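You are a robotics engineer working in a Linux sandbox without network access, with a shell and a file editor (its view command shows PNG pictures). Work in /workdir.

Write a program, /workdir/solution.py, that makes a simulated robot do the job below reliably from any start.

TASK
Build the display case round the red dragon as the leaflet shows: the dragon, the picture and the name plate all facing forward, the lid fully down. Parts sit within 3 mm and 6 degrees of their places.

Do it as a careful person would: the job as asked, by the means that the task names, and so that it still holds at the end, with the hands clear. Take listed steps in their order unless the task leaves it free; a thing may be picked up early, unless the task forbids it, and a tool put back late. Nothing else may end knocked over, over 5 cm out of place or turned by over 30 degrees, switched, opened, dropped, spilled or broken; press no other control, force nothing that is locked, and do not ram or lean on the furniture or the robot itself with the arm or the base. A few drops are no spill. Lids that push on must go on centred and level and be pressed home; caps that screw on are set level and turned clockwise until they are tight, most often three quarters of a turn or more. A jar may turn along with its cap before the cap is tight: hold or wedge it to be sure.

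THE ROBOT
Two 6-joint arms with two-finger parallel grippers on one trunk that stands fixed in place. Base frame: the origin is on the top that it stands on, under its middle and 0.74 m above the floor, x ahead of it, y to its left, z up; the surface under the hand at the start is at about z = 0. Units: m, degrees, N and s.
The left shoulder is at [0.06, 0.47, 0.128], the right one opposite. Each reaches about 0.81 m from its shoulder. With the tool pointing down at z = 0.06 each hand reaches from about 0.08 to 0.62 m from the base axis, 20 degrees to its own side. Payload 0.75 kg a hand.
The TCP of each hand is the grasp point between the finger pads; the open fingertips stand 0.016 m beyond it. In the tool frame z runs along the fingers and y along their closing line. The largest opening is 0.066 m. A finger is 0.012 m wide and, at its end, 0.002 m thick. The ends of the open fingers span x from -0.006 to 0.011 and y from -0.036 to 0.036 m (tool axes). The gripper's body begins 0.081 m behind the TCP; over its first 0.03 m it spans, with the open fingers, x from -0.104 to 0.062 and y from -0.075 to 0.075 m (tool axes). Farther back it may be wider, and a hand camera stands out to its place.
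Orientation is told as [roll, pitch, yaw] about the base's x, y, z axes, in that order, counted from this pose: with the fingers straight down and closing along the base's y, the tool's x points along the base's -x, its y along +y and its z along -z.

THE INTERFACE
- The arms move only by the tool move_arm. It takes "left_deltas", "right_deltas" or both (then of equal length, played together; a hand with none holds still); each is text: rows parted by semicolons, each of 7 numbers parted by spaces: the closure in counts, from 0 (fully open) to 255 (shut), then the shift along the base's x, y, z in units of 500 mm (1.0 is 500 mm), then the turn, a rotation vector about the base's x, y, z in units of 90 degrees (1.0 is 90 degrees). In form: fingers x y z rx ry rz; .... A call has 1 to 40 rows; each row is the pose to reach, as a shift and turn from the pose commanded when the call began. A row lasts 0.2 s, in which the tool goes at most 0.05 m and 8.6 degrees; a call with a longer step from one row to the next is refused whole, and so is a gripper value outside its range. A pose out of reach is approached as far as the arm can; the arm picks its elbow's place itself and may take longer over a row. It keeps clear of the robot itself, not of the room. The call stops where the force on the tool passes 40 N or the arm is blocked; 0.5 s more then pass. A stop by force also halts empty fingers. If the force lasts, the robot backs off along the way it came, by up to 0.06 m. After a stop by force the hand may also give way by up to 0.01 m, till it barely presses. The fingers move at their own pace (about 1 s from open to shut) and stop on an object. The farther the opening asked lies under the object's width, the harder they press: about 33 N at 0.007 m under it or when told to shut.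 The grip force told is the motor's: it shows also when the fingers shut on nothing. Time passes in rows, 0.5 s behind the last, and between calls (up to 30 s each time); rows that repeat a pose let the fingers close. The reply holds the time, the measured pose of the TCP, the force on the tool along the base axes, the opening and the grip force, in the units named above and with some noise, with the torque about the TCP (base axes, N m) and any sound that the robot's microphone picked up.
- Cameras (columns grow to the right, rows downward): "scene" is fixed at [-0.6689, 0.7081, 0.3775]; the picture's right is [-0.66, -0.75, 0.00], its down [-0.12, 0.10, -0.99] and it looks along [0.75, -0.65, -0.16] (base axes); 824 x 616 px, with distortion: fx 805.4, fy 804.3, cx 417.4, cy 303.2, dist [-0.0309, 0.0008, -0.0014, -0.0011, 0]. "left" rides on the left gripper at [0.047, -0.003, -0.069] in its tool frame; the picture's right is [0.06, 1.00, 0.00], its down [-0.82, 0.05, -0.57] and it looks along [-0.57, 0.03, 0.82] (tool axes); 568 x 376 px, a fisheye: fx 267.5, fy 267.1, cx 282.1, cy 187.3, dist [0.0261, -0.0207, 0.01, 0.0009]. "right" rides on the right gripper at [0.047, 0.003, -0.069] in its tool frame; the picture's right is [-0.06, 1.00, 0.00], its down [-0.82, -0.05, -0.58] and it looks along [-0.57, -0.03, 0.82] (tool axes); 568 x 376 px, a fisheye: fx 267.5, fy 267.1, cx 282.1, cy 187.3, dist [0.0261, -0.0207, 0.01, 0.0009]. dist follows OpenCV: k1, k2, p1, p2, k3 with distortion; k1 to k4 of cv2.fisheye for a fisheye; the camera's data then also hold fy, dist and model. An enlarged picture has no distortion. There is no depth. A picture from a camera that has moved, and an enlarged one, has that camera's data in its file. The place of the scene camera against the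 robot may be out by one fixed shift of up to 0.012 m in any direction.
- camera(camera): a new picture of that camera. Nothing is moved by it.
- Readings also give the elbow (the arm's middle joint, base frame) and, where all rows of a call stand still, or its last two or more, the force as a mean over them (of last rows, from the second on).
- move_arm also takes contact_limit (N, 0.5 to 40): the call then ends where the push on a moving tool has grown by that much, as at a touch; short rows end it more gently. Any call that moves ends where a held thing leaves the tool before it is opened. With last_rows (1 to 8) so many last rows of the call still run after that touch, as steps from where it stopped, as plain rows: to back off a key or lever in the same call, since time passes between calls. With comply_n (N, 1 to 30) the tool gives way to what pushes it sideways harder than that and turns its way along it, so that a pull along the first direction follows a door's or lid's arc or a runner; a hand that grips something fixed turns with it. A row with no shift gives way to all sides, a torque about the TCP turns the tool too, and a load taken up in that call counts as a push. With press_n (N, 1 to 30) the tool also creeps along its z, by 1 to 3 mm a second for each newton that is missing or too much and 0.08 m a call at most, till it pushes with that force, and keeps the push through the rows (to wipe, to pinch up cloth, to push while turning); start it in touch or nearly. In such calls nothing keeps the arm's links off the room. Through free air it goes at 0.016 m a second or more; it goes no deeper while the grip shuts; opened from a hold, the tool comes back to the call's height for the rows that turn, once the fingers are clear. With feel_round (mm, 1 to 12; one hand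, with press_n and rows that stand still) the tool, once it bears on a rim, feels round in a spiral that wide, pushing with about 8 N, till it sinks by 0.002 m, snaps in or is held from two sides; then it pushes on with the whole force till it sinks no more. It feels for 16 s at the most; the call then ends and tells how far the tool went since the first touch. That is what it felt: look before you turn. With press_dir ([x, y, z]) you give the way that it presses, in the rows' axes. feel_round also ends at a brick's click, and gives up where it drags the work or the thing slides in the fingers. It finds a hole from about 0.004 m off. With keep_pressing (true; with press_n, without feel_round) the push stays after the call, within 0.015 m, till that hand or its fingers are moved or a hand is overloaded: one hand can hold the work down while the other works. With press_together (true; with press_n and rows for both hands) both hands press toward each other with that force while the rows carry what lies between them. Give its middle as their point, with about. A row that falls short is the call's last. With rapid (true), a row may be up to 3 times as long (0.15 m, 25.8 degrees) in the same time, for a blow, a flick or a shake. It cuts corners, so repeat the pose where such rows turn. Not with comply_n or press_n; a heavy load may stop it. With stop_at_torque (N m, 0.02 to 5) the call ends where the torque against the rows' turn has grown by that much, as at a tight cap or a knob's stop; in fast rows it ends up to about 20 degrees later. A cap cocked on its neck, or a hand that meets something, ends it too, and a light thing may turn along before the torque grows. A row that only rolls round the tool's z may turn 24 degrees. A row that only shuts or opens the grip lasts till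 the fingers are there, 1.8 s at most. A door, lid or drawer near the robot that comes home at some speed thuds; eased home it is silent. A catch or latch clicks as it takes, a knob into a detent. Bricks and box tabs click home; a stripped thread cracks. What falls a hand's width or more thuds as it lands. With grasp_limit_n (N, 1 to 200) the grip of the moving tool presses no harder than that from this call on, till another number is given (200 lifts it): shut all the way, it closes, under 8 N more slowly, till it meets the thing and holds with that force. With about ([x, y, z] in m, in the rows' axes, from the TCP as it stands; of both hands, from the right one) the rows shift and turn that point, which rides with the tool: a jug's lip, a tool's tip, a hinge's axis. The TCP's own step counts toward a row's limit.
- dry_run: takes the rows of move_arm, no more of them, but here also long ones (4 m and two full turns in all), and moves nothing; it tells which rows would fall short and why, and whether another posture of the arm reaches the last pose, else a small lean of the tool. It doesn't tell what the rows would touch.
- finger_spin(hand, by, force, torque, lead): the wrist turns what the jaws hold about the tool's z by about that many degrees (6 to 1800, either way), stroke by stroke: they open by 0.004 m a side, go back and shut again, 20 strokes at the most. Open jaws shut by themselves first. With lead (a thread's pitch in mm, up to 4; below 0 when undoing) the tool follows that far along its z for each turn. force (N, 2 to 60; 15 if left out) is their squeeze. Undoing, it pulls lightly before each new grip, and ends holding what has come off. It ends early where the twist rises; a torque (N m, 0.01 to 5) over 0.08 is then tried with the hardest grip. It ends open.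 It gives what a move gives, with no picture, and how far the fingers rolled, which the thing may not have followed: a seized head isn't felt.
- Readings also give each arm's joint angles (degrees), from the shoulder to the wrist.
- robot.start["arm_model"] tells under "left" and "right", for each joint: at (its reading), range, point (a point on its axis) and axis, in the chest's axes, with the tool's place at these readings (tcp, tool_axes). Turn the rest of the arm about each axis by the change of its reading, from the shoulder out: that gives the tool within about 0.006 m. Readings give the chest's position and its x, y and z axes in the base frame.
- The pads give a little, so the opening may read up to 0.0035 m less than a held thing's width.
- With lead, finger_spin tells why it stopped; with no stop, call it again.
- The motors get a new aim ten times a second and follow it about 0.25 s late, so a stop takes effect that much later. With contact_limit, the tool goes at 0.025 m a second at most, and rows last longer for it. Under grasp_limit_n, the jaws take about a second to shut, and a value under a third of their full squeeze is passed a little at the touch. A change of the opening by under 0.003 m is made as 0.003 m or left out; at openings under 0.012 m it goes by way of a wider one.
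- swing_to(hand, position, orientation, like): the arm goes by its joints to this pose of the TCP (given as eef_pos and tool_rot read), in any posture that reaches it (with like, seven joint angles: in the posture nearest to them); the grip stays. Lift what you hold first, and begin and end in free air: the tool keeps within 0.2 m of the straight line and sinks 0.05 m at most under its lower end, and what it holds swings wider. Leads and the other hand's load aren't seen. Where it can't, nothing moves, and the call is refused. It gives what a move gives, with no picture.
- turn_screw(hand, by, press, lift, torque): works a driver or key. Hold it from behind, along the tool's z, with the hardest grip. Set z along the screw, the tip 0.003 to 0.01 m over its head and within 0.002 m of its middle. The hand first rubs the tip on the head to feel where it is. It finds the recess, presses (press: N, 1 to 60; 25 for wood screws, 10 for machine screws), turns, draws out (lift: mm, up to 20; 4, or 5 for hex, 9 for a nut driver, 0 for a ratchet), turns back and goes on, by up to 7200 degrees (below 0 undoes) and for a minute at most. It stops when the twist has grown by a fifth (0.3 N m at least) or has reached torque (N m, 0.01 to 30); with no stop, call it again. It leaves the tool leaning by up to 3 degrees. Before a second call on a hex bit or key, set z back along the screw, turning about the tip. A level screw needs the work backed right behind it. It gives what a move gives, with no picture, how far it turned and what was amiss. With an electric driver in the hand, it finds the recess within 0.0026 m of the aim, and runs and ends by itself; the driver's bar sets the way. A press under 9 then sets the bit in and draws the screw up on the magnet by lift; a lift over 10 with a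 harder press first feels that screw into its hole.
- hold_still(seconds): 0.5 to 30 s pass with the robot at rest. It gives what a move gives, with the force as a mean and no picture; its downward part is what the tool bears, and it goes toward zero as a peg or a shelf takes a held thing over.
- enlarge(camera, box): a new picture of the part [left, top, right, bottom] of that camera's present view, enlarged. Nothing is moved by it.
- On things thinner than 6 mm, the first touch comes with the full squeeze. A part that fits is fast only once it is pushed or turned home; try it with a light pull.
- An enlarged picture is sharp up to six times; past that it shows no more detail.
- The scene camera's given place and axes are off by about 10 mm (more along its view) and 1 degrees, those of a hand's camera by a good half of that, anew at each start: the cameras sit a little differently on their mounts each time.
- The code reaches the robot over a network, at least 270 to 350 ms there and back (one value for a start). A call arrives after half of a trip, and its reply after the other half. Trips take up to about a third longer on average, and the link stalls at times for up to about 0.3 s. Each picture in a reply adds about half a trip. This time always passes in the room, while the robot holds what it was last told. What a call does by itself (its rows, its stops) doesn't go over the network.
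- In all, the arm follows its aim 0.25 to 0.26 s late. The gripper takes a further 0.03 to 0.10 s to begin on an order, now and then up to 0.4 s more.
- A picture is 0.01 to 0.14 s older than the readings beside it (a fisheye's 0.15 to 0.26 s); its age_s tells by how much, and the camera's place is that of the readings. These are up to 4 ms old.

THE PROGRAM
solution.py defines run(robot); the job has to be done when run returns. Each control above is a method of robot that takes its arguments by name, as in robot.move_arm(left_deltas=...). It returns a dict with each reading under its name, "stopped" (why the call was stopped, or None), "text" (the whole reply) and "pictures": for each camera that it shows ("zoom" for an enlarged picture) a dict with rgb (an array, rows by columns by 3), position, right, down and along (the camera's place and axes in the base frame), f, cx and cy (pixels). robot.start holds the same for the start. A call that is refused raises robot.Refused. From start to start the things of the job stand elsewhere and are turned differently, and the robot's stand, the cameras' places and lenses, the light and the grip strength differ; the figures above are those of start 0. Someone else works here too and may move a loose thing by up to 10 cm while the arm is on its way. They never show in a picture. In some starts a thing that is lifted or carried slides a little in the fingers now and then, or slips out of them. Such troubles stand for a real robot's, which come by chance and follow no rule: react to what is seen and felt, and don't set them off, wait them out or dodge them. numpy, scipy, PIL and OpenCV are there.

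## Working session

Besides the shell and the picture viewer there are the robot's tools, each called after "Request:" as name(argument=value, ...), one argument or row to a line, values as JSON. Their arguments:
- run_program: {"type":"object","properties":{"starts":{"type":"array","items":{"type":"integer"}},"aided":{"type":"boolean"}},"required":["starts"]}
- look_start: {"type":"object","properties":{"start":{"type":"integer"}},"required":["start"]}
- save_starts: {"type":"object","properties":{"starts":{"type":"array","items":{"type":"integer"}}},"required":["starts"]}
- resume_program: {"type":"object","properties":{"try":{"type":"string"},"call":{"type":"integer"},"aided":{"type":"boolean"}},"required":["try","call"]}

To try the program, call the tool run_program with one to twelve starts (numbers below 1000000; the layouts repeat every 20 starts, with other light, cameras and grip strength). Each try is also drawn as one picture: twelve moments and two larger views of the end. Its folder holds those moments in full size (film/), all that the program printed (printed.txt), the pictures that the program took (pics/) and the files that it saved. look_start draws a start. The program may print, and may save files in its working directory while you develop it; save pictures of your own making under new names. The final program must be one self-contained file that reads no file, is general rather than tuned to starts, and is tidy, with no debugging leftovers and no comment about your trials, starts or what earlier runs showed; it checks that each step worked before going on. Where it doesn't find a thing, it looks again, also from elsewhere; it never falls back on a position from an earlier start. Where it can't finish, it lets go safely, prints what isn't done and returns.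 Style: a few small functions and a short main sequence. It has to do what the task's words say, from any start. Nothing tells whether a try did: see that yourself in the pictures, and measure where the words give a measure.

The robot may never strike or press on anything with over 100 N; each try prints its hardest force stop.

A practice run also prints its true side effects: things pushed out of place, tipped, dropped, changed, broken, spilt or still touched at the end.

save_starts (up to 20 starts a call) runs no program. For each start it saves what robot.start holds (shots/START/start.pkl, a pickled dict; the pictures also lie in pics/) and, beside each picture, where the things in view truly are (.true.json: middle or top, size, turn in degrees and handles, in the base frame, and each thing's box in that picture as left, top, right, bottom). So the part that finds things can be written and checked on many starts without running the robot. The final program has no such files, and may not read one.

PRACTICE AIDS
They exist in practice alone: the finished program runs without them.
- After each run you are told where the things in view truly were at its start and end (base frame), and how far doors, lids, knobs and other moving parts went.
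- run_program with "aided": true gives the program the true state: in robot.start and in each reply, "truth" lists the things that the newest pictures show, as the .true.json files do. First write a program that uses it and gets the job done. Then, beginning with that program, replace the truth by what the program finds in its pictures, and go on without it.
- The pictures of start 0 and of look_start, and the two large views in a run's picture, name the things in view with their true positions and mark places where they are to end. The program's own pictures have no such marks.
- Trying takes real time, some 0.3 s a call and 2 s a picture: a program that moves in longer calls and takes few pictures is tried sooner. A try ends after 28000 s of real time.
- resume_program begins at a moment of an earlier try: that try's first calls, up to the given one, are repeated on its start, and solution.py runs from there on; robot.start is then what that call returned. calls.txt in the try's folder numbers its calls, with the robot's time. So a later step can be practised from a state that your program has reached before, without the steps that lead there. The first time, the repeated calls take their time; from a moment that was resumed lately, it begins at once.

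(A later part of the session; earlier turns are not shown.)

```bash
cd /workdir; cat src/f_plan.py src/g_parts.py src/h_find.py
```

```text
# ---------------------------------------------------------------- getting about

class Bench:
    """Both hands and what is known of the plinth and the parts."""

    def __init__(self, robot, plinth, parts):
        self.hands, self.plinth, self.parts = [Hand(robot, 'left'), Hand(robot, 'right')], plinth, parts

    def known(self, *without):
        return [thing for thing in (self.plinth, *self.parts) if thing.pose is not None and thing not in without]

    def ground(self):
        return GROUND + ([] if self.plinth.pose is None else [block(*self.plinth.box, self.plinth.pose)])

    def blocks(self, hand, without=None):
        """What stands on the ground."""
        return sum((thing.blocks() for thing in self.known(without)), [LEAFLET, *RACKS, *robot_blocks(hand.model.base)])

    def hiders(self, *without):
        return [(thing.shape, thing.pose) for thing in self.known(*without) if thing.colour]

    def other(self, hand):
        return self.hands[hand is self.hands[0]]


def detours(hand, start, goal, level):
    """A lattice of poses round the joints' straight way: along it, toward the shoulder and upward."""
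    spine = hand.model.tool(np.array([start] + hand.between(start, hand.model.angles(goal), 20 * MM)))
    if level:
        ups = unit(np.linspace(spine[0, 2, :3], spine[-1, 2, :3], len(spine)))
        ups = np.einsum('nij,nj->ni', spine[:, :3, :3], ups)
        turn = unit(np.cross(ups, (0, 0, 1))) * np.arccos(np.clip(ups[:, 2:], -1, 1))
        spine = nudged(spine, np.hstack([0 * turn, turn]))
    inward = unit((hand.shoulder - spine[:, :3, 3]) * (1, 1, 0))[:, None, None]
    shifts = inward * np.arange(-3, 9)[:, None, None] + np.outer(np.arange(-1, 11), (0, 0, 1))
    return rigid(20 * MM * shifts) @ spine[:, None, None], (0, 3, 1), (len(spine) - 1, 3, 1)


def cheapest_way(angles, toll, first, last):
    """The joint angles along the cheapest way through a lattice with a toll on each node, if any."""
    nodes = np.pad(np.arange(toll.size).reshape(toll.shape), 1, 'edge')
    onward = np.lib.stride_tricks.sliding_window_view(nodes, (3, 3, 3)).ravel()
    here, onward = np.unique([np.arange(toll.size).repeat(27), onward], axis=1)
    first, last = (np.ravel_multi_index(node, toll.shape) for node in (first, last))
    angles, toll = angles.reshape(-1, 6), toll.ravel()
    length = norm(angles[onward] - angles[here], axis=1) + 1e-4
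    price = length * (toll[here] + toll[onward])
    usable = np.isfinite(price) & (length < 30 * DEG)
    graph = sparse.csr_matrix((price[usable], (here[usable], onward[usable])), (toll.size, toll.size))
    before, way = csgraph.dijkstra(graph, indices=first, return_predecessors=True)[1], [last]
    while before[way[-1]] >= 0:
        way.append(before[way[-1]])
    return angles[way[::-1]] if way[-1] == first else None


def free_way(bench, hand, start, goal, balls, load=None):
    """Joint angles that bring a hand's balls from start to a pose without touching anything, if any."""
    blocks = bench.ground() + bench.blocks(hand, load)
    poses, first, last = detours(hand, start, goal, load is not None)
    ends = np.array([poses[first], poses[last]])
    end_room = clearance(ends, balls, blocks)

    def spare(poses, margin):
        away = norm(poses[..., None, :2, 3] - ends[:, :2, 3], axis=-1)
        room = clearance(poses, balls, blocks)
        return np.where(room > np.minimum((end_room - 3 * MM + 0.1 * away).min(-1), margin), room, -np.inf)

    angles = hand.model.angles(poses)
    reachable = hand.chain.slack(angles) > -2 * DEG
    reachable[first] = True
    toll, poses = np.full(reachable.shape, np.inf), poses[reachable]
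    low = np.clip(-clearance(poses, balls, [LOOSE_THINGS]) / (30 * MM), 0, 2)
    toll[reachable] = 1 + low + (np.minimum(spare(poses, 8 * MM) - 30 * MM, 0) / (7 * MM)) ** 2
    way = cheapest_way(angles, toll, first, last)
    if way is not None and np.isfinite(spare(hand.model.tool(np.linspace(way[:-1], way[1:], 4)), 4 * MM)).all():
        return [step for a, b in zip(way, way[1:]) for step in hand.between(a, b, 38 * MM)]
    return None


def travel(bench, hand, goal):
    way = free_way(bench, hand, hand.angles, goal, hand.balls(), hand.load)
    if way is None:
        raise Failed(f'the {hand.side} arm has no free way')
    hand.play(way)


def park(bench, hand):
    """Move a hand out to its own side."""
    goal = hand.model.tool(np.radians([5, -22, 102, 0, 100, 5]))
    if norm(goal[:3, 3] - hand.pose[:3, 3]) > 30 * MM:
        travel(bench, hand, goal)


def find_fingers(hand, views):
    """Find the camera's true place on the gripper from the fingertips in its pictures."""
    for view in views:
        view.pose, view.hiders = np.eye(4), []
    guesses = inv(hand.told_eye) @ rigid([(-0.7 * z * MM, y * MM, z * MM) for y in (-4, 4) for z in (-9, 0, 9)])
    tool, match = best_fit(finger_pair(FINGERTIP, hand.gap), guesses, views,
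                           (14, 8, 4, 2, 1.2, 0.8, 0.5, 0.4), spread(5, 0.6))
    if match < 0.5:
        raise Failed('the fingertips are unclear')
    hand.eye = inv(tool)


def calibrate(hand):
    """Tie a hand's fingers to its camera and its camera to the mat, from high above the table."""
    inward = 1 if hand.side == 'right' else -1
    views = [hand.look(), hand.look(WIDE_VIEW)]
    for x, y in ((0.27, 0.17), (0.33, 0.2), (0.2, 0.15), (0.28, 0.32)):
        above = hand.chain.inverse(rigid((x, -inward * y, 0.26)) @ DOWN)
        hand.play(hand.between(hand.angles, above, 35 * MM))
        try:
            whole, near = hand.look((0, 0, *hand.lens['rgb'].shape[1::-1])), hand.look()
            views += [near, hand.look(WIDE_VIEW)]
            whole.pose, information = locate_camera(near, 8.75 * DEG)
            camera = rigid(-np.round(mat_middle(whole) / (5 * GRID)) * 5 * GRID) @ whole.pose
            find_fingers(hand, views)
        except Failed:
            continue
        hand.model.base = rigid((camera - hand.pose @ hand.eye)[:3, 3] * (1, 1, 0))
        hand.model.add(hand.angles, hand.eye, camera, information)
        return
    raise Failed(f'the {hand.side} camera could not be calibrated')


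def view_from(bench, hand, point, distance, slant=0, bearing=None):
    """Put the hand's camera at about this distance from a point, off the vertical by slant (degrees)."""
    eye = hand.eye
    sight = unit(eye[:3, :3] @ (0, -0.62, 1))
    grid = np.array(list(itertools.product((1, 1.15, 1.35), (slant, slant + 12, abs(slant - 12), slant + 25),
                                           range(0, 360, 20), range(0, 360, 20))), float)
    scale, lean, side, yaw = grid.T
    flat = np.stack([-np.sin(side * DEG), np.cos(side * DEG), 0 * side], -1)
    poses = rigid(point, flat * lean[:, None] * DEG) @ rigid(turn=np.outer(yaw * DEG, (0, 0, 1))) @ DOWN
    poses = poses @ rigid(-eye[:3, 3] - np.outer(distance * scale, sight))
    angles = hand.model.angles(poses)
    cost = 3 * scale + abs(lean - slant) / 15 + 0.4 * norm(angles - hand.angles, axis=1)
    if bearing is not None:
        cost += 3 * (1 - np.cos((side - bearing) * DEG))
    usable = np.flatnonzero(hand.chain.slack(angles) > 2 * DEG)
    usable = usable[clearance(poses[usable], hand.balls(), [LOOSE_THINGS]) > -15 * MM]
    usable = usable[clearance(poses[usable], hand.balls(), bench.blocks(hand)) > 20 * MM]
    for k in usable[np.argsort(cost[usable])][:60:6]:
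        way = free_way(bench, hand, hand.angles, poses[k], hand.balls())
        if way is not None:
            hand.play(way)
            return hand.fix()
    raise Failed(f'the {hand.side} camera cannot look there')


# ---------------------------------------------------------------- the parts

TIP = np.array([3.45, 0, 15]) * MM
SIGHT = unit(TIP - (0.047, 0, -0.069))


def pinches(width, point, azimuths, leans, cost=0, depth=0):
    """Grips with the fingertips this deep past a point (mm), leaning about their closing line."""
    middle, tool = rigid(np.multiply(point, MM)), DOWN @ rigid((0, 0, depth * MM) - TIP)
    return [(middle @ turned('zyz', azimuth, lean, flip) @ tool, width * MM, cost + abs(lean) / 25)
            for azimuth in azimuths for lean in leans for flip in (0, 180)]


def rings(*radii):
    """Shifts (mm) to try at a seat's mouth, from its middle outward."""
    return [(0, 0)] * 3 + [(radius * np.cos(angle), radius * np.sin(angle))
                           for k, radius in enumerate(radii) for angle in (np.array([0, 180, 90, 270]) + 45 * k) * DEG]


class Plinth:
    name, colour, mark, box = 'plinth', 'red', (10, 0, 36), ((-82, -64, 8), (74, 64, 38))
    posts = [((3.5 + x, y - 6.5, 38), (16.5 + x, y + 6.5, 138)) for x in (-49, 49) for y in (-49, 49)]
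    shape = Shape([('grey', cuboid(*np.transpose(box))), ('red', lathe([(21.4, 38), (21.4, 38.02)], 48) + (10, 0, 0)),
                   ('dark', cuboid((-69.8, -62.2), (-28.3, 28.3), (38, 38.02)))]
                  + [('brass', cuboid(*np.transpose(post))) for post in posts], 3, 0.4)
    stances = [turned('z', yaw) for yaw in range(-60, 61, 8)]
    pose, distance = np.eye(4), 0.26

    def blocks(self):
        return [block(*post, self.pose) for post in self.posts]


class Part:
    """A piece of the kit.

    It is found by its colour, whose middle lies at its mark, and by its shape in one of its stances.
    It has grips, rests on which it can be set down, and places on the plinth. Seat and stand are how deep it
    sits in its place and in its rack, hover is how high above their mouths it is carried.
    """
    pose, views, view, distance = None, [], NEAR_VIEW, 0.2
    rests, stand, hover, tries, search = [np.eye(4)], 0, 24 * MM, 20, rings(0.4, 0.6, 0.9, 1.3)

    def blocks(self):
        return [block(*self.box, self.pose)]

    def balls(self, pose):
        low, high = np.array(self.box) * MM
        low[2] -= self.hover - Part.hover
        radius = (high - low).min() / 2
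        centres = cuboid(*(np.unique(np.linspace(a + radius, b - radius, int((b - a) / (15 * MM)) + 2).round(6))
                           for a, b in zip(low, high)))
        return np.c_[carry(pose, centres), np.full(len(centres), radius)]

    def sits_on(self, plinth):
        mark = rigid(np.multiply(self.mark, MM))
        misses = offset(self.pose @ mark, plinth.pose @ self.places @ mark)
        return ((norm(misses[:, :3], axis=1) < 2.2 * MM) & (norm(misses[:, 3:], axis=1) < 5.5 * DEG)).any()


class Dragon(Part):
    name, colour, mark, box = 'dragon', 'red', (-1.5, 0, 35), ((-22, -23, 0), (23, 23, 81))
    shape = Shape([('dark', lathe([(20.2, 0), (20.9, 0.7), (20.9, 3.2)])),
                   ('red', egg((2.1, 0, 24.1), (16.6, 13.2, 18.6))), ('red', egg((-10, 0, 66), (12.1, 7.7, 6.5))),
                   ('red', lathe([(6.1, 33), (6.1, 60.5)], 6) - (5.9, 0, 0))]
                  + [('white', solid * (1, side, 1)) for side in (1, -1) for solid in (
                      egg((8.7, 14.3, 48.4), (2.3, 7.8, 16.6)),
                      np.vstack([lathe([(1.4, 0)], 6) + end for end in ((-3.6, 3.2, 70.5), (0.9, 5.4, 79.6))]))], 1.5)
    stances = [turned('zyz', yaw, *lying) for yaw in range(0, 360, 30)
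               for lying in ((0, 0), (97, 0), (97, 90), (97, 180), (97, 270))]
    grips = (pinches(12, (-7, 0, 48), [0], range(-100, 1, 5))
             + pinches(30, (2, 0, 24), range(0, 360, 20), range(50, 131, 20), 2, 4))
    seat = 4 * MM
    places = [rigid((CASE_X, 0, DECK - seat))]

    def blocks(self):
        return [block((-22, -23, 0), (23, 23, 68), self.pose), block((-15, -8, 68), (4, 8, 81), self.pose)]


class Plate(Part):
    name, colour, mark, box = 'name plate', 'brass', (0, 0, 12), ((-3.5, -28, 0), (3.5, 28, 24))
    shape = Shape([('brass', cuboid((-3.45, 3.45), (-28.15, 28.15), (0.2, 23.8)))], 1.2)
    stances = [turned('zy', yaw, lean) for yaw in range(0, 180, 20) for lean in (-45, 0, 45, 90)]
    grips = (sum((pinches(7, (0, y, 12), [90], range(-180, 180, 10), abs(y) / 12, 3) for y in (-16, -8, 0, 8, 16)), [])
             + sum((pinches(56, (0, 0, z), [0], range(-180, 180, 10), z / 4 - 2, 1) for z in (11.5, 14.5)), [])
             + [(rigid((0, 0, 12 * MM)) @ turned('x', 90) @ pose, width, 6) for pose, width, _ in
                pinches(24, (0, 0, 0), [0], range(-180, 180, 15), 0, 1)])
    # The camera should see a face of the held plate.
    grips = [(pose, width, cost + 4 * (abs(pose[0, :3] @ SIGHT) < 0.3)) for pose, width, cost in grips]
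    rests = [np.eye(4)] + [rigid((0, 0, 3.5 * MM)) @ turned('y', lean) for lean in (-90, 90)]
    seat = 7 * MM
    places = [rigid((-66 * MM, 0, DECK - seat))]


class Lid(Part):
    name, colour, mark, box = 'lid', 'brass', (0, 0, 31), ((-62, -62, 0), (62, 62, 15))
    shape = Shape([('wood', np.vstack([cuboid((-62, 62), (-62, 62), (0, 12)), cuboid((-59, 59), (-59, 59), [15])])),
                   ('brass', lathe([(11, 21), (11, 31), (9, 33)]))], 2.5)
    stances = [turned('z', yaw) for yaw in range(0, 90, 15)]
    grips = pinches(22, (0, 0, 24), range(0, 360, 15), range(0, 51, 10), 0, 5)
    seat, view, search = 8 * MM, WIDE_VIEW, rings(0.8, 1.3, 2)
    places = rigid((CASE_X, 0, POST_TOP - seat), np.outer(range(4), (0, 0, 90 * DEG)))


class Pane(Part):
    colour, mark, box = None, (0, 0, 50), ((-1.5, -47.5, 0), (1.5, 47.5, 99))
    shape = Shape([(colour, cuboid(*np.transpose(box)))], 50)
    # Gripped deep and on its centre line, a pane that slides neither drops nor swings.
    grips = sum((pinches(3, (0, 0, 99 - depth), [90], range(-54, 55, 3), ((46 - depth) / 7.5) ** 2)
                 for depth in range(22, 47, 4)), [])
    rests, stand, tries, seat, hover = [], 24 * MM, 5, POST_TOP - DECK, 38 * MM
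    search = [(0, 0), (0, 0.8), (0, -0.8), (0, 1.7), (0, -1.7), (0.8, 0.3), (-0.8, -0.3),
              (0, 2.7), (0, -2.7), (-0.8, 0.5), (0.8, -0.5), (0, 1.2), (0, -1.2)]

    def __init__(self, name, side, rack):
        self.name, self.pose = name, rack
        groove = rigid((CASE_X, 0, DECK)) @ turned('z', side) @ rigid((GROOVE, 0, 0))
        self.places = [groove] if side == 0 else [groove, groove @ turned('z', 180)]


def kit():
    """The parts in the leaflet's order."""
    panes = map(Pane, ('backdrop', 'left pane', 'front pane', 'right pane'), (0, 90, 180, -90), PANE_RACKS)
    return [Dragon(), Plate(), *panes, Lid()]


# ---------------------------------------------------------------- finding the parts

LOOKOUTS = np.array([(-70, -200), (-130, 0), (20, -330), (-180, -300), (-140, 170), (20, 0), (20, 300)]) * MM
CLOSE, FINE, GOOD_MATCH = (1.2, 1.2, 0.7, 0.5, 0.4), (3, 2, 1.2, 0.7, 0.5, 0.4), 0.36
FLAT = spread((3, 3, 0.01), (0.01, 0.01, 3))


def bearing(vector):
    return np.arctan2(vector[1], vector[0]) / DEG


def refit(shape, guesses, views, *rest):
    """The best fit from guesses that may be spot on or a little off."""
    fits = [best_fit(shape, guesses, views, reaches, *rest) for reaches in (CLOSE, FINE)]
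    return max(fits, key=lambda found: found[1])


def hand_near(bench, spot):
    """The hand on a spot's side, with the other one out of its way."""
    hand = min(bench.hands, key=lambda hand: norm(hand.shoulder - spot) + 0.2 * norm(hand.pose[:3, 3] - spot))
    park(bench, bench.other(hand))
    return hand


def patches(bench, part, view, near):
    """Spots, level with a point and the nearest first, that show the part's colour and no known thing."""
    mask = cv2.morphologyEx((view.likeness(part.colour) > 0.5).astype(np.uint8), cv2.MORPH_OPEN, np.ones((3, 3)))
    _, _, stats, middles = cv2.connectedComponentsWithStats(mask)
    spots, eye = view.on_level(middles[1:], near[2]), view.pose[:3, 3]
    sizes = np.sqrt(stats[1:, cv2.CC_STAT_AREA]) * ((spots - eye) @ view.pose[:3, 2]) / view.focal
    spots = spots[(sizes > 9 * MM) & (sizes < 70 * MM) & (unit(eye - spots)[:, 2] > 0.6)]
    known = sum((thing.blocks() for thing in bench.known(part) if thing.colour), [LEAFLET])
    spots = [spot for spot in spots if clearance(np.eye(4), np.linspace((*spot, 0), (*eye, 0), 60), known) > 2 * MM]
    return sorted(spots, key=lambda spot: norm(spot - near))


def recognise(part, views, spots, hiders):
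    """The pose and match of a part whose colour shows at these spots in two views."""
    if part.pose is not None:
        pose, match = refit(part.shape, [part.pose], views, spread(4, 6), hiders)
        if match > GOOD_MATCH + 0.08:
            return pose, match
    sights = [unit(spot - view.pose[:3, 3]) for view, spot in zip(views, spots)]
    across = [1.002 * np.eye(3) - np.outer(sight, sight) for sight in sights]
    mark = np.linalg.solve(sum(across), sum(matrix @ spot for matrix, spot in zip(across, spots)))
    guesses = rigid(mark) @ part.stances @ rigid(np.multiply(part.mark, -MM))
    rough = sorted((fit(part.shape, guess, views, (10, 5), spread(10, 15), hiders) for guess in guesses),
                   key=lambda found: -found[1])
    return best_fit(part.shape, [pose for pose, _ in rough[:6]], views, (5, *FINE), spread(10, 15), hiders)


def level_out(part, hiders):
    """Let a part stand flat on the table or the mat if the pictures agree; the plinth always does."""
    level = min((0, MAT_TOP), key=lambda height: abs(part.pose[2, 3] - height))
    if tilt(part.pose) < 4 * DEG and abs(part.pose[2, 3] - level) < 4 * MM:
        flat = rigid((*part.pose[:2, 3], level)) @ turned('z', bearing(part.pose[:3, 0]))
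        flat, match = refit(part.shape, [flat], part.views, FLAT, hiders)
        if isinstance(part, Plinth) or match > 0.85 * fit(part.shape, part.pose, part.views, CLOSE, FLAT, hiders)[1]:
            part.pose = flat


def shows_lettering(view, pose):
    """Whether the plate's front bears strokes in its upper half and none in its lower."""
    strokes = []
    for height in (15.7, 8.3):
        z, y = np.mgrid[height - 2:height + 2:0.2, -23:23:0.2] * MM
        band = sample(view.rgb, view.project(carry(pose, np.stack([np.full_like(y, -3.5 * MM), y, z], -1))))
        ripple = ndimage.gaussian_filter1d(np.sqrt(band.mean(0)), 3, 0, 2, mode='nearest', truncate=6)
        strokes.append(np.percentile(norm(ripple, axis=1), 65))
    return unit(pose[:3, 3] - view.pose[:3, 3]) @ pose[:3, 0] > 0.15 and strokes[0] > 2.5 * strokes[1]


def read_plate(bench, hand, plate, before):
    """Look at the plate's faces, and turn its pose so that the lettering is upright and in front."""
    middle = rigid((0, 0, 12 * MM))
    flips = [middle @ turned('zx', yaw, roll) @ inv(middle) for yaw in (0, 180) for roll in (0, 180)]
    spot, front = (plate.pose @ middle)[:3, 3], -plate.pose[:3, 0]
    lying = abs(front[2]) > 0.7
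    for slant, face in [(0, front)] if lying else itertools.product((30, 42), (front, -front)):
        view_from(bench, hand, spot, 0.2, slant, bearing(face))
        plate.views.append(hand.look_at(spot, 55 * MM))
        plate.pose = fit(plate.shape, plate.pose, plate.views, (5, *FINE), spread(5, 8), bench.hiders(plate))[0]
        for pose in plate.pose @ flips:
            if shows_lettering(plate.views[-1], pose):
                plate.pose = pose
                return
    if not lying:
        raise Failed('the name plate shows no lettering')
    # Face down, it can be read only once it is stood up. Until then its ends are taken to point as they
    # did before, or else its higher edge is taken for its foot.
    ends = np.zeros(3) if before is None else before[:3, 1]
    plate.pose = max(plate.pose @ flips, key=lambda pose: pose[2, 0] + pose[:3, 1] @ ends / 2 - pose[2, 2])


def inspect(bench, part, spot):
    """Look at a spot from two sides; if the part is there, note its pose."""
    hand, views, spots = hand_near(bench, spot), [], [spot]
    for side in (-60, 60):
        views.append(view_from(bench, hand, spots[-1], part.distance, 22, bearing(hand.shoulder - spot) + side))
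        spots.append((patches(bench, part, views[-1], spots[-1]) + spots[-1:])[0])
    pose, match = recognise(part, views, spots[1:], bench.hiders(part))
    if match < GOOD_MATCH:
        return False
    before, part.pose, part.views = part.pose, pose, views
    if isinstance(part, Plate):
        read_plate(bench, hand, part, before)
    level_out(part, bench.hiders(part))
    return True


def likely_spots(bench, part):
    """Where the part was last, then wherever its colour shows from one lookout after another."""
    height = MAT_TOP + part.mark[2] * MM
    lookouts = list(LOOKOUTS)
    if part.pose is not None:
        yield carry(part.pose, np.multiply([part.mark], MM))[0]
        lookouts.insert(0, part.pose[:2, 3])
        part.pose = None
    for lookout in lookouts:
        spot = np.array([*lookout, height])
        with contextlib.suppress(Failed):
            hand = hand_near(bench, spot)
            view_from(bench, hand, spot, 0.28)
            yield from patches(bench, part, hand.look(WIDE_VIEW), spot)[:3]


def locate(bench, part):
    for spot in likely_spots(bench, part):
        with contextlib.suppress(Failed):
            if inspect(bench, part, spot):
                return
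    raise Failed(f'the {part.name} was not found')


def shows_picture(view, pose):
    """Whether a pane's front bears the backdrop's blue sky and orange sun."""
    sky, sun = (np.median(sample(view.log, view.project(carry(pose, cuboid([-1.5], ys, zs) * MM))[None])[0], 0)
                for ys, zs in ((range(-40, 41, 5), range(78, 96, 3)), (range(-25, -15), range(52, 62))))
    return sky[2] - sky[1] > 0.1 and (sun - sky) @ (1, 0, -1) > 1


def find_panes(bench):
    """Find the rack that holds the backdrop, and which way its picture faces; the others hold clear panes."""
    for slant, yaw, rack in itertools.product((25, 40), (0, 180), range(len(PANE_RACKS))):
        pose = PANE_RACKS[rack] @ turned('z', yaw)
        spot = raised(pose, 60 * MM)[:3, 3]
        with contextlib.suppress(Failed):
            if shows_picture(view_from(bench, hand_near(bench, spot), spot, 0.22, slant, 180 + yaw), pose):
                panes = [part for part in bench.parts if isinstance(part, Pane)]
                for pane, place in zip(panes, [pose, *np.delete(PANE_RACKS, rack, 0)]):
                    pane.pose = place
                return
    raise Failed('the backdrop was not found')


def find_in_rack(bench, pane):
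    """Find how far along its rack a pane stands, by the dimming between its two upright edges."""
    spot = raised(pane.pose, 50 * MM)[:3, 3]
    z, y = np.mgrid[8:96, -90:90.1:0.25] * MM
    width = round(2 * pane.box[1][1] / 0.25)
    for side in (180, 0):
        with contextlib.suppress(Failed):
            view = view_from(bench, hand_near(bench, spot), spot, 0.2, 42, side)
            x = np.full_like(y, 1.5 * MM * np.sign((view.pose[:3, 3] - spot) @ pane.pose[:3, 0]))
            face = sample(view.log.mean(-1), view.project(carry(pane.pose, np.stack([x, y, z], -1))))
            slope = np.median(ndimage.gaussian_filter(face, (1.5, 2.5), (0, 1)), 0)
            edges = np.sqrt(np.maximum(-slope[:-width], 0) * np.maximum(slope[width:], 0))
            if edges.max() > 0.009:
                pane.pose = pane.pose @ rigid((0, y[0, edges.argmax() + width // 2], 0))
                return
    raise Failed(f'the {pane.name} is not in its rack')


def follow_plinth(bench):
    """Locate the plinth anew; the parts that sit in it have moved with it."""
    plinth, before = bench.plinth, bench.plinth.pose
    seated = [part for part in bench.parts if part.sits_on(plinth)]
    locate(bench, plinth)
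    # Panes blur the fit, so with them a slight move is only partly believed.
    move = offset(plinth.pose, before)
    if any(isinstance(part, Pane) for part in seated) and norm(move[:3]) < 1.3 * MM and norm(move[3:]) < DEG:
        plinth.pose = nudged(before, move / 3)
    for part in seated:
        part.pose = plinth.pose @ inv(before) @ part.pose
```

```bash
cd /workdir; cat src/i_grasp.py src/j_handle.py src/k_main.py
```

```text
# ---------------------------------------------------------------- choosing a grip

def opening_for(width):
    return min(width + 18 * MM, FULL_GAP)


def fitting_grips(part):
    """The part's grips in which the open hand keeps off the rest of it: poses, widths and costs."""
    def room(pose, width):
        balls = hand_balls(opening_for(width) - 6 * MM)
        centres = np.c_[carry(pose, balls[:, :3]), np.ones(len(balls))]
        return min(((centres @ hull.equations.T).max(1) - balls[:, 3]).min() for hull in part.shape.hulls)

    return map(np.array, zip(*(grip for grip in part.grips if room(*grip[:2]) > 1 * MM)))


def grip_costs(bench, part, grips, widths, pose, lift):
    """How awkward each grip is for each hand with the part at a pose, and lifted from there."""
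    costs = np.full((2, len(grips)), np.inf)
    tools = np.array([pose @ grips, backed(pose @ grips, 2 * part.hover), raised(pose @ grips, lift)])
    for cost, hand in zip(costs, bench.hands):
        slack, blocks = hand.chain.slack(hand.model.angles(tools)).min(0) / DEG, bench.blocks(hand, part)
        for width in np.unique(widths[slack > 0]):
            some, balls = (widths == width) & (slack > 0), hand_balls(opening_for(width))
            room = np.minimum(clearance(tools[:, some], balls, blocks) / MM,
                              clearance(tools[:, some], balls, bench.ground()) / MM * 3 + 5).min(0)
            cost[some] = np.where(room > 2.5, np.maximum(10 - room, 0) ** 2 / 10, np.inf)
        cost += np.maximum(10 - slack, 0) ** 2 / 40
    return costs


def stopovers(bench, part):
    """Poses on free patches of the mat, at which a part can be gripped anew."""
    spots = rigid(cuboid((-115, -105, -50, 0, 50), range(-260, 120, 20), [8]) * MM)
    turns = [turned('z', yaw) @ rest for yaw in range(0, 360, 30) for rest in part.rests]
    poses = np.array([spot @ turn for spot in spots for turn in turns]).reshape(-1, 4, 4)
    balls = part.balls(np.eye(4))
    on_mat = (abs(carry(poses, balls[:, :3])[..., :2]) + balls[:, 3:] < MAT_HALF).all((1, 2))
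    poses = poses[on_mat & (clearance(poses, balls, bench.ground()[2:] + bench.blocks(bench.hands[0], part)) > 9 * MM)]
    return list(np.random.permutation(poses)[:250])


def next_moves(bench, part):
    """Moves (hand, grip, width, goal) that bring a part nearer to its place, the best first."""
    grips, widths, effort = fitting_grips(part)
    here = grip_costs(bench, part, grips, widths, part.pose, part.stand + part.hover) + effort
    poses = list(bench.plinth.pose @ part.places)
    costs = [grip_costs(bench, part, grips, widths, goal, part.seat + part.hover) for goal in poses]
    if np.min(here + costs) > 10:
        poses += stopovers(bench, part)
        costs += [grip_costs(bench, part, grips, widths, pose, part.hover) for pose in poses[len(costs):]]
    costs, ahead = np.array(costs), np.where(np.arange(len(poses)) < len(part.places), 0, np.inf)
    for _ in range(3):
        held = (costs + ahead[:, None, None]).min(0) + effort
        ahead = np.minimum(ahead, (costs + held).min((1, 2)) + 6)
    totals = here + costs + ahead[:, None, None]
    for best in np.argsort(totals, axis=None)[:min(np.isfinite(totals).sum(), 30)]:
        pose, hand, grip = np.unravel_index(best, totals.shape)
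        yield bench.hands[hand], grips[grip], widths[grip], poses[pose], part.seat * (pose < len(part.places))


def choose_move(bench, part):
    """The best move that has a free way."""
    for hand, grip, width, goal, seat in next_moves(bench, part):
        start = hand.model.angles(raised(part.pose @ grip, part.stand + part.hover))
        balls = np.vstack([hand_balls(width), part.balls(inv(grip))])
        if free_way(bench, hand, start, raised(goal @ grip, seat + part.hover), balls, part) is not None:
            return hand, grip, width, goal, seat
    raise Failed(f'no hand can move the {part.name} from where it is')


# ---------------------------------------------------------------- picking and placing

def look_again(bench, hand, part):
    """Calibrate where the hand stands, and make sure that the part is still where it was."""
    view, hiders = hand.fix(part.view), bench.hiders(part)
    if part.colour:
        if fit(part.shape, part.pose, [view], FINE, spread(1.5, 2), hiders)[1] < GOOD_MATCH:
            raise Failed(f'the {part.name} is no longer where it was')
        part.pose = fit(part.shape, part.pose, [*part.views, view], FINE, spread(1.5, 2), hiders)[0]


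def fit_load(bench, hand, view):
    """The pose and match of the part in the fingers; the farther it seems to have slid, the better it must match."""
    shape, tips, held = hand.load.shape, hand.pose @ rigid(TIP), hand.pose @ hand.hold
    known = [spread((3, 0.3, 3), (1, 5, 1), hand.pose), bench.hiders(hand.load)]
    slid = [raised(tips @ turned('y', swing) @ inv(tips) @ held, -slip * MM)
            for slip in (0, 3.5, 7, 10.5, 14) for swing in (-12, 0, 12)]

    def credit(found):
        move = offset(found[0], held)
        return found[1] - 0.015 * min(norm(move[:3]) / MM + norm(move[3:]) / DEG, 10)

    return max([best_fit(shape, guesses, [view], reaches, *known)
                for guesses in ([held], slid) for reaches in (CLOSE, FINE)], key=credit)


def check_hold(bench, hand, strict=True):
    """Calibrate where the hand stands, and see whether its load has slid or swung in the fingers."""
    part = hand.load
    if hand.gap < 0.8 * MM:
        hand.load = None
        raise Failed(f'the {part.name} is not in the fingers')
    view = hand.fix(part.view)
    if part.colour:
        pose, match = fit_load(bench, hand, view)
        if match > GOOD_MATCH:
            hand.hold = inv(hand.pose) @ pose
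        elif strict:
            raise Failed(f'the {part.name} sits askew in the fingers')
    return view


def pick(bench, hand, part, grip, width):
    park(bench, bench.other(hand))
    hand.opening = opening_for(width)
    travel(bench, hand, backed(part.pose @ grip, 2 * part.hover))
    look_again(bench, hand, part)
    for step in (backed(grip, part.hover), grip):
        hand.settle(part.pose @ step, backed(part.pose @ step, 23 * MM), 1.4)
        look_again(bench, hand, part)
    hand.fingers(0)
    # The fingers centre the part and square it to themselves; the rest of the miss stays.
    tips = rigid(TIP)
    miss = offset(inv(hand.pose) @ part.pose @ grip @ tips, tips) * (1, 0, 1, 0, 1, 0)
    hand.load, hand.hold = part, nudged(tips, miss) @ inv(grip @ tips)
    hand.slide(raised(hand.aimed, part.stand + part.hover))
    check_hold(bench, hand)


def track_plinth(bench, hand, view):
    """Refit the plinth beside the held part, in one picture; gives the move since it was last seen."""
    plinth, before = bench.plinth, bench.plinth.pose
    hiders = [(hand.load.shape, hand.pose @ hand.hold), *bench.hiders(plinth, hand.load)]
    pose, match = fit(plinth.shape, before, [view], CLOSE, FLAT, hiders)
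    if match > GOOD_MATCH:
        plinth.pose = pose
    return plinth.pose @ inv(before)


def height_above(hand, goal):
    return (hand.pose @ hand.hold - goal)[2, 3]


def above(hand, goal, height):
    """The tool's pose with its load at a height above a goal, and a pose from which it comes down to that."""
    return raised(goal, height) @ inv(hand.hold), raised(goal, height + 12 * MM) @ inv(hand.hold)


def lower(hand, goal, bottom, step):
    """Lower the load step by step to a height above a goal, or until it bears on something; gives its height."""
    misses = [offset(hand.pose, hand.aimed)]
    while height_above(hand, goal) > bottom and misses[-1][2] < 11 * MM:
        misses.append(hand.slide(raised(hand.aimed, -step)))
        lag = misses[-1] - misses
        if lag[-3:, 2].max() > 1.2 * step or lag[-6:, 2].max() > 1.9 * step or norm(lag[0, :2]) > 8 * MM:
            break
    return height_above(hand, goal)


def enter(bench, hand, goal, seat):
    """Feel for the mouth of a seat, touch by touch, until the load goes in.

    A pane can't be seen in the fingers: how far it has slid is felt, and if it is off, it has most likely swung.
    """
    part, inside = hand.load, max(0.9 * seat - 4 * MM, 0.42 * seat)
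    height = seat if part.colour else lower(hand, goal, seat + 6 * MM, 2.7 * MM) - 3 * MM
    for x, y in np.array(part.search) * MM:
        shift = rigid((x, y, 0), (0 if part.colour else y / part.seat, 0, 0))
        top = seat + 5 * MM if part.colour else np.clip(height, seat, seat + 29 * MM) + 9 * MM
        hand.approach(*above(hand, goal @ shift, top + 4 * MM))
        view = check_hold(bench, hand)
        if isinstance(part, (Dragon, Plate)):
            goal = track_plinth(bench, hand, view) @ goal
        hand.settle(*above(hand, goal @ shift, top), (0.55, 0.55, 2.5))
        height = lower(hand, goal, inside, 2.7 * MM)
        if height <= inside:
            return
    hand.hold = hand.hold @ rigid((0, 0, min(seat - height, 0)))
    raise Failed(f'the {part.name} does not go in')


def run_down(hand, goal):
    """Lower a pane to the floor of its groove; where it binds, a light grip lets it turn straight."""
    if lower(hand, goal, 0.3 * MM, 6 * MM) > 15 * MM:
        hand.fingers(0, force=5)
        if lower(hand, goal, 0.3 * MM, 6 * MM) > hand.load.hover:
            hand.fingers(0)
            raise Failed(f'the {hand.load.name} jams')


def set_down(bench, hand, goal):
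    """Lower the load until it just touches; pressing on it would tip it over."""
    check_hold(bench, hand, strict=False)
    height = lower(hand, goal, 4 * MM, 3.5 * MM)
    hand.slide(raised(hand.aimed, -min(height, 4 * MM)))


def insert(bench, hand, goal, seat):
    enter(bench, hand, goal, seat)
    if isinstance(hand.load, Pane):
        run_down(hand, goal)
    else:
        lower(hand, goal, 0.3 * MM, 3.5 * MM)


def put(bench, hand, goal, seat):
    """Set the load down, into a seat of this depth; if that fails, draw it straight out again."""
    part, clear = hand.load, above(hand, goal, seat + hand.load.hover)[0]
    travel(bench, hand, clear)
    check_hold(bench, hand, strict=seat > 0)
    if clearance(goal @ inv(hand.hold), hand_balls(hand.gap), bench.ground() + bench.blocks(hand, part)) < -3 * MM:
        raise Failed(f'the {part.name} has swung too far in the fingers')
    try:
        hand.settle(*above(hand, goal, seat + part.hover - 4 * MM), 2)
        if seat:
            insert(bench, hand, goal, seat)
        else:
            set_down(bench, hand, goal)
    except Failed:
        hand.slide(clear)
        raise
    part.pose = goal
    release(hand, part)


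def release(hand, part):
    hand.load = None
    hand.fingers(min(hand.gap + 12 * MM, FULL_GAP))
    hand.slide(backed(hand.aimed, 2 * part.hover))


# ---------------------------------------------------------------- the job

def let_go(bench, part):
    """Empty the hands: a held part goes back to where it was taken from, or else down onto what is under it."""
    for hand in bench.hands:
        if hand.load is not None:
            with contextlib.suppress(Failed):
                check_hold(bench, hand, strict=False)
                put(bench, hand, part.pose, part.stand)
        if hand.load is not None:
            with contextlib.suppress(Failed):
                lower(hand, part.pose, 0, 3.5 * MM)
        if hand.opening == 0:
            with contextlib.suppress(Failed):
                release(hand, part)


def install(bench, part):
    """Move a part, by way of stopovers if need be, until it is found to be in its place."""
    for _ in range(part.tries):
        try:
            if isinstance(part, Pane):
                find_in_rack(bench, part)
            hand, grip, width, goal, seat = choose_move(bench, part)
            pick(bench, hand, part, grip, width)
            put(bench, hand, goal, seat)
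        except Failed as trouble:
            print(f'Trying again: {trouble}.')
            let_go(bench, part)
        if part.colour:
            locate(bench, part)
        if not isinstance(part, Lid):
            follow_plinth(bench)
        if part.sits_on(bench.plinth):
            return
    raise Failed(f'the {part.name} would not go into its place')


def survey(bench):
    for hand in bench.hands:
        calibrate(hand)
    find_panes(bench)
    for thing in (bench.plinth, *bench.parts):
        if thing.colour:
            locate(bench, thing)


def run(robot):
    bench = Bench(robot, Plinth(), kit())
    left = list(bench.parts)
    try:
        survey(bench)
        for part in bench.parts:
            install(bench, part)
            left.remove(part)
        print('The display case is built.')
    except Failed as trouble:
        print(f'Stopped: {trouble}. Not in place: {", ".join(part.name for part in left)}.')
    for hand in bench.hands:
        with contextlib.suppress(Failed):
            park(bench, hand)
```

```bash
cd /workdir; for s in 203 204 208 218; do echo == $s; ls runs/044_start$s; cat runs/044_start$s/printed.txt | head -30; wc -l runs/044_start$s/calls.txt; done; sed -n 30,80p src/d_fit.py
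```

```text
== 203
calls.txt
film
film.png
pics
printed.txt
solution.py
Trying again: the right arm was stopped: stopped in row 5 (right hand): the held thing left the tool; the commanded pose is now the measured one.
Trying again: the right pane is not in its rack.
Trying again: the right pane is not in its rack.
Trying again: the right pane is not in its rack.
Trying again: the right pane is not in its rack.
Stopped: the right pane would not go into its place. Not in place: right pane, lid.
628 runs/044_start203/calls.txt
== 204
calls.txt
film
film.png
pics
printed.txt
solution.py
Trying again: the backdrop has swung too far in the fingers.
Trying again: the backdrop has swung too far in the fingers.
Trying again: the backdrop has swung too far in the fingers.
Trying again: the backdrop has swung too far in the fingers.
Trying again: the backdrop has swung too far in the fingers.
Stopped: the backdrop would not go into its place. Not in place: backdrop, left pane, front pane, right pane, lid.
447 runs/044_start204/calls.txt
== 208
calls.txt
film
film.png
pics
printed.txt
solution.py
Trying again: the name plate sits askew in the fingers.
Trying again: the right arm was stopped: stopped in row 1 (right hand): the force on the tool passed its limit at 40 N (the readings are from after the stop); the commanded pose is now the measured one.
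Trying again: the right arm was stopped: stopped in row 1 (right hand): the force on the tool passed its limit at 42 N (the readings are from after the stop); the commanded pose is now the measured one.
Trying again: the right arm was stopped: stopped in row 1 (right hand): the force on the tool passed its limit at 43 N (the readings are from after the stop); the commanded pose is now the measured one.
Trying again: the right arm was stopped: stopped in row 1 (right hand): the force on the tool passed its limit at 43 N (the readings are from after the stop); the commanded pose is now the measured one.
Trying again: the right arm was stopped: stopped in row 1 (right hand): the force on the tool passed its limit at 40 N (the readings are from after the stop); the commanded pose is now the measured one.
The display case is built.
757 runs/044_start208/calls.txt
== 218
calls.txt
film
film.png
pics
printed.txt
solution.py
Trying again: the right arm was stopped: stopped in row 13 (right hand): the held thing left the tool; the commanded pose is now the measured one.
Trying again: no hand can move the name plate from where it is.
Trying again: no hand can move the name plate from where it is.
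Trying again: no hand can move the name plate from where it is.
Trying again: no hand can move the name plate from where it is.
Trying again: no hand can move the name plate from where it is.
Trying again: no hand can move the name plate from where it is.
Trying again: no hand can move the name plate from where it is.
Trying again: no hand can move the name plate from where it is.
Trying again: no hand can move the name plate from where it is.
Trying again: no hand can move the name plate from where it is.
Trying again: no hand can move the name plate from where it is.
Trying again: no hand can move the name plate from where it is.
Trying again: no hand can move the name plate from where it is.
Trying again: no hand can move the name plate from where it is.
Trying again: no hand can move the name plate from where it is.
Trying again: no hand can move the name plate from where it is.
Trying again: no hand can move the name plate from where it is.
Trying again: no hand can move the name plate from where it is.
Trying again: no hand can move the name plate from where it is.
Stopped: the name plate would not go into its place. Not in place: name plate, backdrop, left pane, front pane, right pane, lid.
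330 runs/044_start218/calls.txt
        return hidden

    def edges(self, view, pose, creases, hiders):
        """The visible marks: their places, the directions across their edges (outward), their solids."""
        points, tangents, *normals = self.marks
        eye = view.pose[None, :3, 3]
        local_eye = carry(inv(pose), eye)[0]
        sight = unit(points - local_eye)
        facing = -(normals * sight).sum(-1)
        seen = facing[0] * facing[1] < 0
        if creases:
            seen |= (facing.min(0) > 0.1) & self.creases
        seen = np.flatnonzero(seen & view.shows(view.project(carry(pose, points)), 4))
        for shape, place in [(self, pose), *hiders]:
            seen = seen[~shape.hides(carry(inv(place), eye)[0], carry(inv(place) @ pose, points[seen]))]
        across = unit(np.cross(sight[seen], tangents[seen]))
        across *= np.sign(((normals[0] + normals[1])[seen] * across).sum(-1, keepdims=True))
        return carry(pose, points[seen]), across @ pose[:3, :3].T, self.owners[seen]


def edge_candidates(view, shape, pose, reach, hiders):
    """For each visible mark: how a small move shifts it, and the offsets and strengths of nearby edges.

    A wide search looks for where the solid's colour ends, a close one for any change of colour.
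    """
    close = reach < 1.3 * MM
    points, across, owners = shape.edges(view, pose, close, hiders + view.hiders)
    if not len(points):
        return np.zeros((0, 6)), np.zeros((0, 3)), np.zeros((0, 3))
    pixels = view.project(points)
    along = unit(view.project(points + 1e-4 * np.cross(across, points - view.pose[:3, 3])) - pixels)
    normal = (view.project(points + 1e-5 * across) - pixels) / 1e-5
    normal -= along * (along * normal).sum(1, keepdims=True)
    density = norm(normal, axis=1, keepdims=True)
    steps = np.arange(-int(reach * np.median(density)) - 4, int(reach * np.median(density)) + 5)
    lines = pixels[:, None] + steps[:, None] * unit(normal)[:, None]
    if close:
        profile = sum(sample(view.rgb, lines + side * along[:, None]) for side in (-3, -1.5, 0, 1.5, 3)) / 5
        slope = norm(ndimage.gaussian_filter1d(profile, 0.9, 1, 1, mode='nearest'), axis=-1)
        slope /= 0.1 * profile.mean((1, 2))[:, None] + 2
    else:
        profiles = {colour: sample(view.likeness(colour), lines) for colour in set(shape.colours)}
        profile = np.array([profiles[shape.colours[owner]][k] for k, owner in enumerate(owners)])
        slope = -ndimage.gaussian_filter1d(profile, 2, 1, 1, mode='nearest') / 0.08
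    before, middle, after = slope[:, :-2], slope[:, 1:-1], slope[:, 2:]
    strength = np.maximum(middle, 0) ** 2 * (middle > before) * (middle >= after)
    place = steps[1:-1] + np.clip((after - before) / np.maximum(4 * middle - 2 * before - 2 * after, 1e-6), -1, 1)
    best = np.argsort(-strength, axis=1)[:, :3]
    place, strength = (np.take_along_axis(values, best, 1) for values in (place, strength))
    return np.hstack([across, np.cross(points - pose[:3, 3], across)]), place / density, strength / (1 + strength)
```

```bash
cd /workdir; cat dev/build.sh dev/watch.py dev/hooks.py dev/wrap.py dev/lg dev/sub.py; cat dev/mock.py; cat /tmp/pl.py
```

```text
cd /workdir; cat src/*.py dev/watch.py dev/hooks.py dev/wrap.py > solution.py
import pickle
class Watch:
    """dev wrapper: keeps truth, logs odd replies, scene close-ups"""
    def __init__(s,robot):
        s.robot=robot;s.start=robot.start;s.Refused=robot.Refused;s.truth=robot.start.get('truth',[]);s.rec=[];s.last=None;s.n=0
        b=[t for t in s.truth if t['name']=='work board'];s.B=np.array(b[0]['centre'])*[1,1,0] if b else None
    def __getattr__(s,n):
        def f(**k):
            r=getattr(s.robot,n)(**k);s.last=r;s.n+=1
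            if r.get('truth'): s.truth=r['truth']
            for key in r:
                if 'reach' in key or 'sound' in key or 'heard' in key: log('REPLY',s.n,key,r[key])
            return r
        return f
    def scene(s,point,radius,tag=''):
        p=s.start['pictures']['scene'];l=carry(inv(camera_pose(p)),(np.array(point)+s.B)[None])[0]
        c=np.array([p['cx'],p['cy']])+p['f']*l[:2]/l[2];h=max(p['f']*radius/l[2],52)*np.array([1.33,1])
        c=np.clip(c,h,np.array([824,616])-h)
        z=s.enlarge(camera='scene',box=[int(x) for x in (*(c-h),*(c+h))])['pictures']['zoom']
        s.keep(View(z,rigid(-s.B)@camera_pose(z)),tag=tag,side='scene')
    def keep(s,v,**i):
        s.rec.append(dict(i,rgb=v.rgb.astype(np.uint8),f=v.focal,cx=v.centre[0],cy=v.centre[1],pose=v.pose,located=getattr(v,'located',None),truth=s.truth))

    def own(s,h,v,tag): s.keep(v,tag=tag,side=h.side,tool=h.pose,gap=h.gap,hold=h.hold)
    def dump(s): pickle.dump(dict(B=s.B,views=s.rec),open('d.pkl','wb'))
U6=np.repeat([MM,DEG],3);np.set_printoptions(precision=2,suppress=True,linewidth=200)
import warnings;warnings.simplefilter('ignore',UserWarning)
import time,traceback
LOG=open('log.txt','w')
def log(*a): print(*a,file=LOG,flush=True)
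WW=[None];LASTFIT=[None]
_fit,_best=fit,best_fit
def fit(shape,*a):
    r=_fit(shape,*a);LASTFIT[0]=(shape,*r);return r
def best_fit(shape,*a):
    r=_best(shape,*a);LASTFIT[0]=(shape,*r);return r
_look=Hand.look
LOOKS=[]
def look(h,box=NEAR_VIEW):
    v=_look(h,box);WW[0].own(h,v,TAG[-1]);WW[0].rec[-1]['rgb']=cv2.imencode('.jpg',WW[0].rec[-1]['rgb'],[1,97])[1];LOOKS[:]=[v];return v
Hand.look=look
_fix=Hand.fix
def fix(h,*a):
    p=h.pose;n=len(h.model.fixes);v=_fix(h,*a);v.located=len(h.model.fixes)>n;WW[0].rec[-1].update(pose=v.pose,located=v.located,tool=h.pose);v.jump=offset(h.pose,p)/U6;LOOKS[:]=[v];return v
Hand.fix=fix
TAG=['']
def P6(p): return np.r_[p[:3,3]/MM,Rotation.from_matrix(p[:3,:3]).as_euler('xyz',degrees=True)].round(1)
def hook(name,after=None):
    f=globals()[name]
    def g(*a,**k):
        TAG.append(name)
        try: r=f(*a,**k)
        except Exception as e: log(' '*len(TAG),name,'RAISED',repr(e)[:200],'call',WW[0].n,'v',len(WW[0].rec)-1);raise
        finally: TAG.pop()
        log(' '*len(TAG),name,f'c{WW[0].n} v{len(WW[0].rec)-1}',*(after(r,*a) if after else ()));return r
    globals()[name]=g
def note(part,pose): WW[0].rec[-1].update(part=part.name,ppose=pose)
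_max=max
def max(*a,**k):
    r=_max(*a,**k)
    if TAG[-1]=='check_hold' and isinstance(r,tuple) and isinstance(a[0],list): LASTFIT[0]=(None,*r)
    return r
def m(): return f'm{LASTFIT[0][2]:.2f}' if LASTFIT[0] else ''
def lv(): return f"loc{int(LOOKS[0].located)} j{norm(LOOKS[0].jump[:3]):.1f}" if hasattr(LOOKS[0],'jump') else ''
hook('inspect',lambda r,b,p,s:(p.name,r,(s/MM).round(),m(),P6(LASTFIT[0][1]),note(p,LASTFIT[0][1]) or ''))
hook('find_in_rack',lambda r,b,p:(p.name,P6(p.pose)))
hook('locate',lambda r,b,p:(p.name,P6(p.pose)))
hook('look_again',lambda r,b,h,p:(lv(),m(),P6(p.pose),note(p,p.pose) or ''))
hook('check_hold',lambda r,b,h:(lv(),m(),'at',P6(h.pose@h.hold),'tip',(carry(inv(h.hold),TIP[None])[0]/MM).round(1),'gap',round(h.gap/MM,1),note(h.load,h.pose@h.hold) or ''))
hook('choose_move',lambda r,b,p:(p.name,r[0].side,P6(r[1]@rigid(TIP)@DOWN),r[2],P6(r[3]),r[4]))
STEPS=[];_creep=Hand.slide
def creep(h,a):
    r=_creep(h,a)
    if h.load: STEPS.append(h.pose@h.hold)
    return r
Hand.slide=creep
APP=[];_app=Hand.approach;_set=Hand.settle
def app(h,*a): r=_app(h,*a);APP.append(r);return r
def sett(h,*a): APP.clear();_set(h,*a);log(' '*len(TAG),' settle',*['%.1f,%.1f,%.1f'%tuple(r[:3]/MM) for r in APP])
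Hand.approach=app;Hand.settle=sett
def steps(aim):
    o=' '.join('%.1f,%.1f,%.1f@%.1f'%tuple((offset(p,aim)/U6)[[0,1,5,2]]) for p in STEPS[-4:]);STEPS.clear();return o
hook('lower',lambda r,h,aim,*a:(steps(aim),))
hook('track_plinth',lambda r,b,*a:(m(),P6(b.plinth.pose)[[0,1,5]]))
hook('travel',lambda r,b,h,g:((offset(h.pose,g)[:3]/MM).round(),))
for _n in ('pick','put','enter','calibrate','find_panes'): hook(_n)
_run=run
def run(robot):
    W=WW[0]=Watch(robot)
    try: _run(W)
    except Exception as e: print(traceback.format_exc()[-700:])
    finally: W.dump()
sed 's/  */ /g; s/\. / /g; s/\.\]/]/g; s/\[ /[/g; s/check_hold/H/; s/look_again/L/' /workdir/runs/$1/log.txt
def sub(f,*pairs):
    s=open(f).read()
    for a,b in zip(pairs[::2],pairs[1::2]):
        assert a in s,(f,a)
        s=s.replace(a,b)
    open(f,'w').write(s)
def span(f,a,b,new):
    s=open(f).read();i=s.index(a);j=s.index(b,i) if b else len(s);open(f,'w').write(s[:i]+new+s[j:])
exec(open('/workdir/dev/lib.py').read())
import json
class R: pass
def mock(s):
    r=R();r.start=pickle.load(open(f'/workdir/shots/{s}/start.pkl','rb'))
    T=json.load(open(f'/workdir/shots/{s}/pics/000_scene.true.json'))['things']
    B=np.array([t for t in T if t['name']=='work board'][0]['centre'])*[1,1,0]
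    b=Bench(r,Plinth(),kit())
    for h in b.hands: h.model.base=rigid(-B)
    for p,n,nm,cen in ((b.parts[0],'figurine','dragon figurine',40.5),(b.parts[1],'plate','name plate',12),(b.parts[-1],'lid','case lid',16.5)):
        t=[t for t in T if t['name']==nm][0];p.pose=rigid(t['centre']-B)@turned('z',t['yaw']+90)@rigid((0,0,-cen*MM))
        if t['tilt']>5:
            try: Q=pickle.load(open(f'/tmp/P_{n}_{s}.pkl','rb'))
            except Exception: continue
            if n=='plate':
                S=[Q@rigid((0,0,.012))@turned('zx',a,c)@rigid((0,0,-.012)) for a in (0,180) for c in (0,180)]
                Q=max(S,key=lambda q:q[:3,1]@p.pose[:3,1]-abs(tilt(q)/DEG-t['tilt'])/30)
            p.pose=Q
    return b
if __name__=='__main__':
  for s in map(int,sys.argv[1:]):
    b=mock(s);o=[f'{s}:']
    for p in b.parts:
        for k in range(4):
            t0=time.time()
            try: h,g,w,goal,seat=choose_move(b,p)
            except Failed as e: o.append(p.name[:2]+' FAIL');p.pose=p.places[0];break
            o.append(f"{p.name[:2]}:{h.side[0]}w{w/MM:.0f}l{180-tilt(g)/DEG:.0f}"+('' if seat else f'->{(goal[:2,3]/MM).round()}')+(f' {time.time()-t0:.0f}s' if time.time()-t0>2 else ''))
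            p.pose=goal
            if seat: break
    print(*o,flush=True)
__name__='x'
exec(open('/workdir/dev/mock.py').read())
middle=rigid((0,0,.012));flips=np.array([middle@turned('zx',a,c)@inv(middle) for a in (0,180) for c in (0,180)])
def desc(p):
    c=(p@middle)[:2,3]/MM
    s='up' if p[2,2]>.7 else 'INV' if p[2,2]<-.7 else 'facedown' if p[2,0]>0 else 'faceup'
    return f'{s}({c[0]:.0f},{c[1]:.0f},{bearing(p[:3,1])-90:.0f})'
s=int(sys.argv[1])
for seed in range(int(sys.argv[2]),int(sys.argv[3])):
    np.random.seed(seed)
    b=mock(s);b.parts[0].pose=b.parts[0].places[0];p=b.parts[1]
    true=rigid((-.115,-.195,.0115))@turned('zy',0,-90)@inv(middle)@flips[seed%4]
    o=[]
    for k in range(14):
        p.pose=true
        if true[2,0]>.7 and np.random.rand()<.5: p.pose=true@flips[1];o.append('?')
        o.append(desc(true))
        try: h,g,w,goal,seat=choose_move(b,p)
        except Failed as e: o.append('FAIL');continue
        o.append(f"-{h.side[0]}{w/MM:.0f}->")
        true=goal@inv(p.pose)@true
        if seat: o.append('SEAT '+desc(true));break
    print(*o,flush=True)
```

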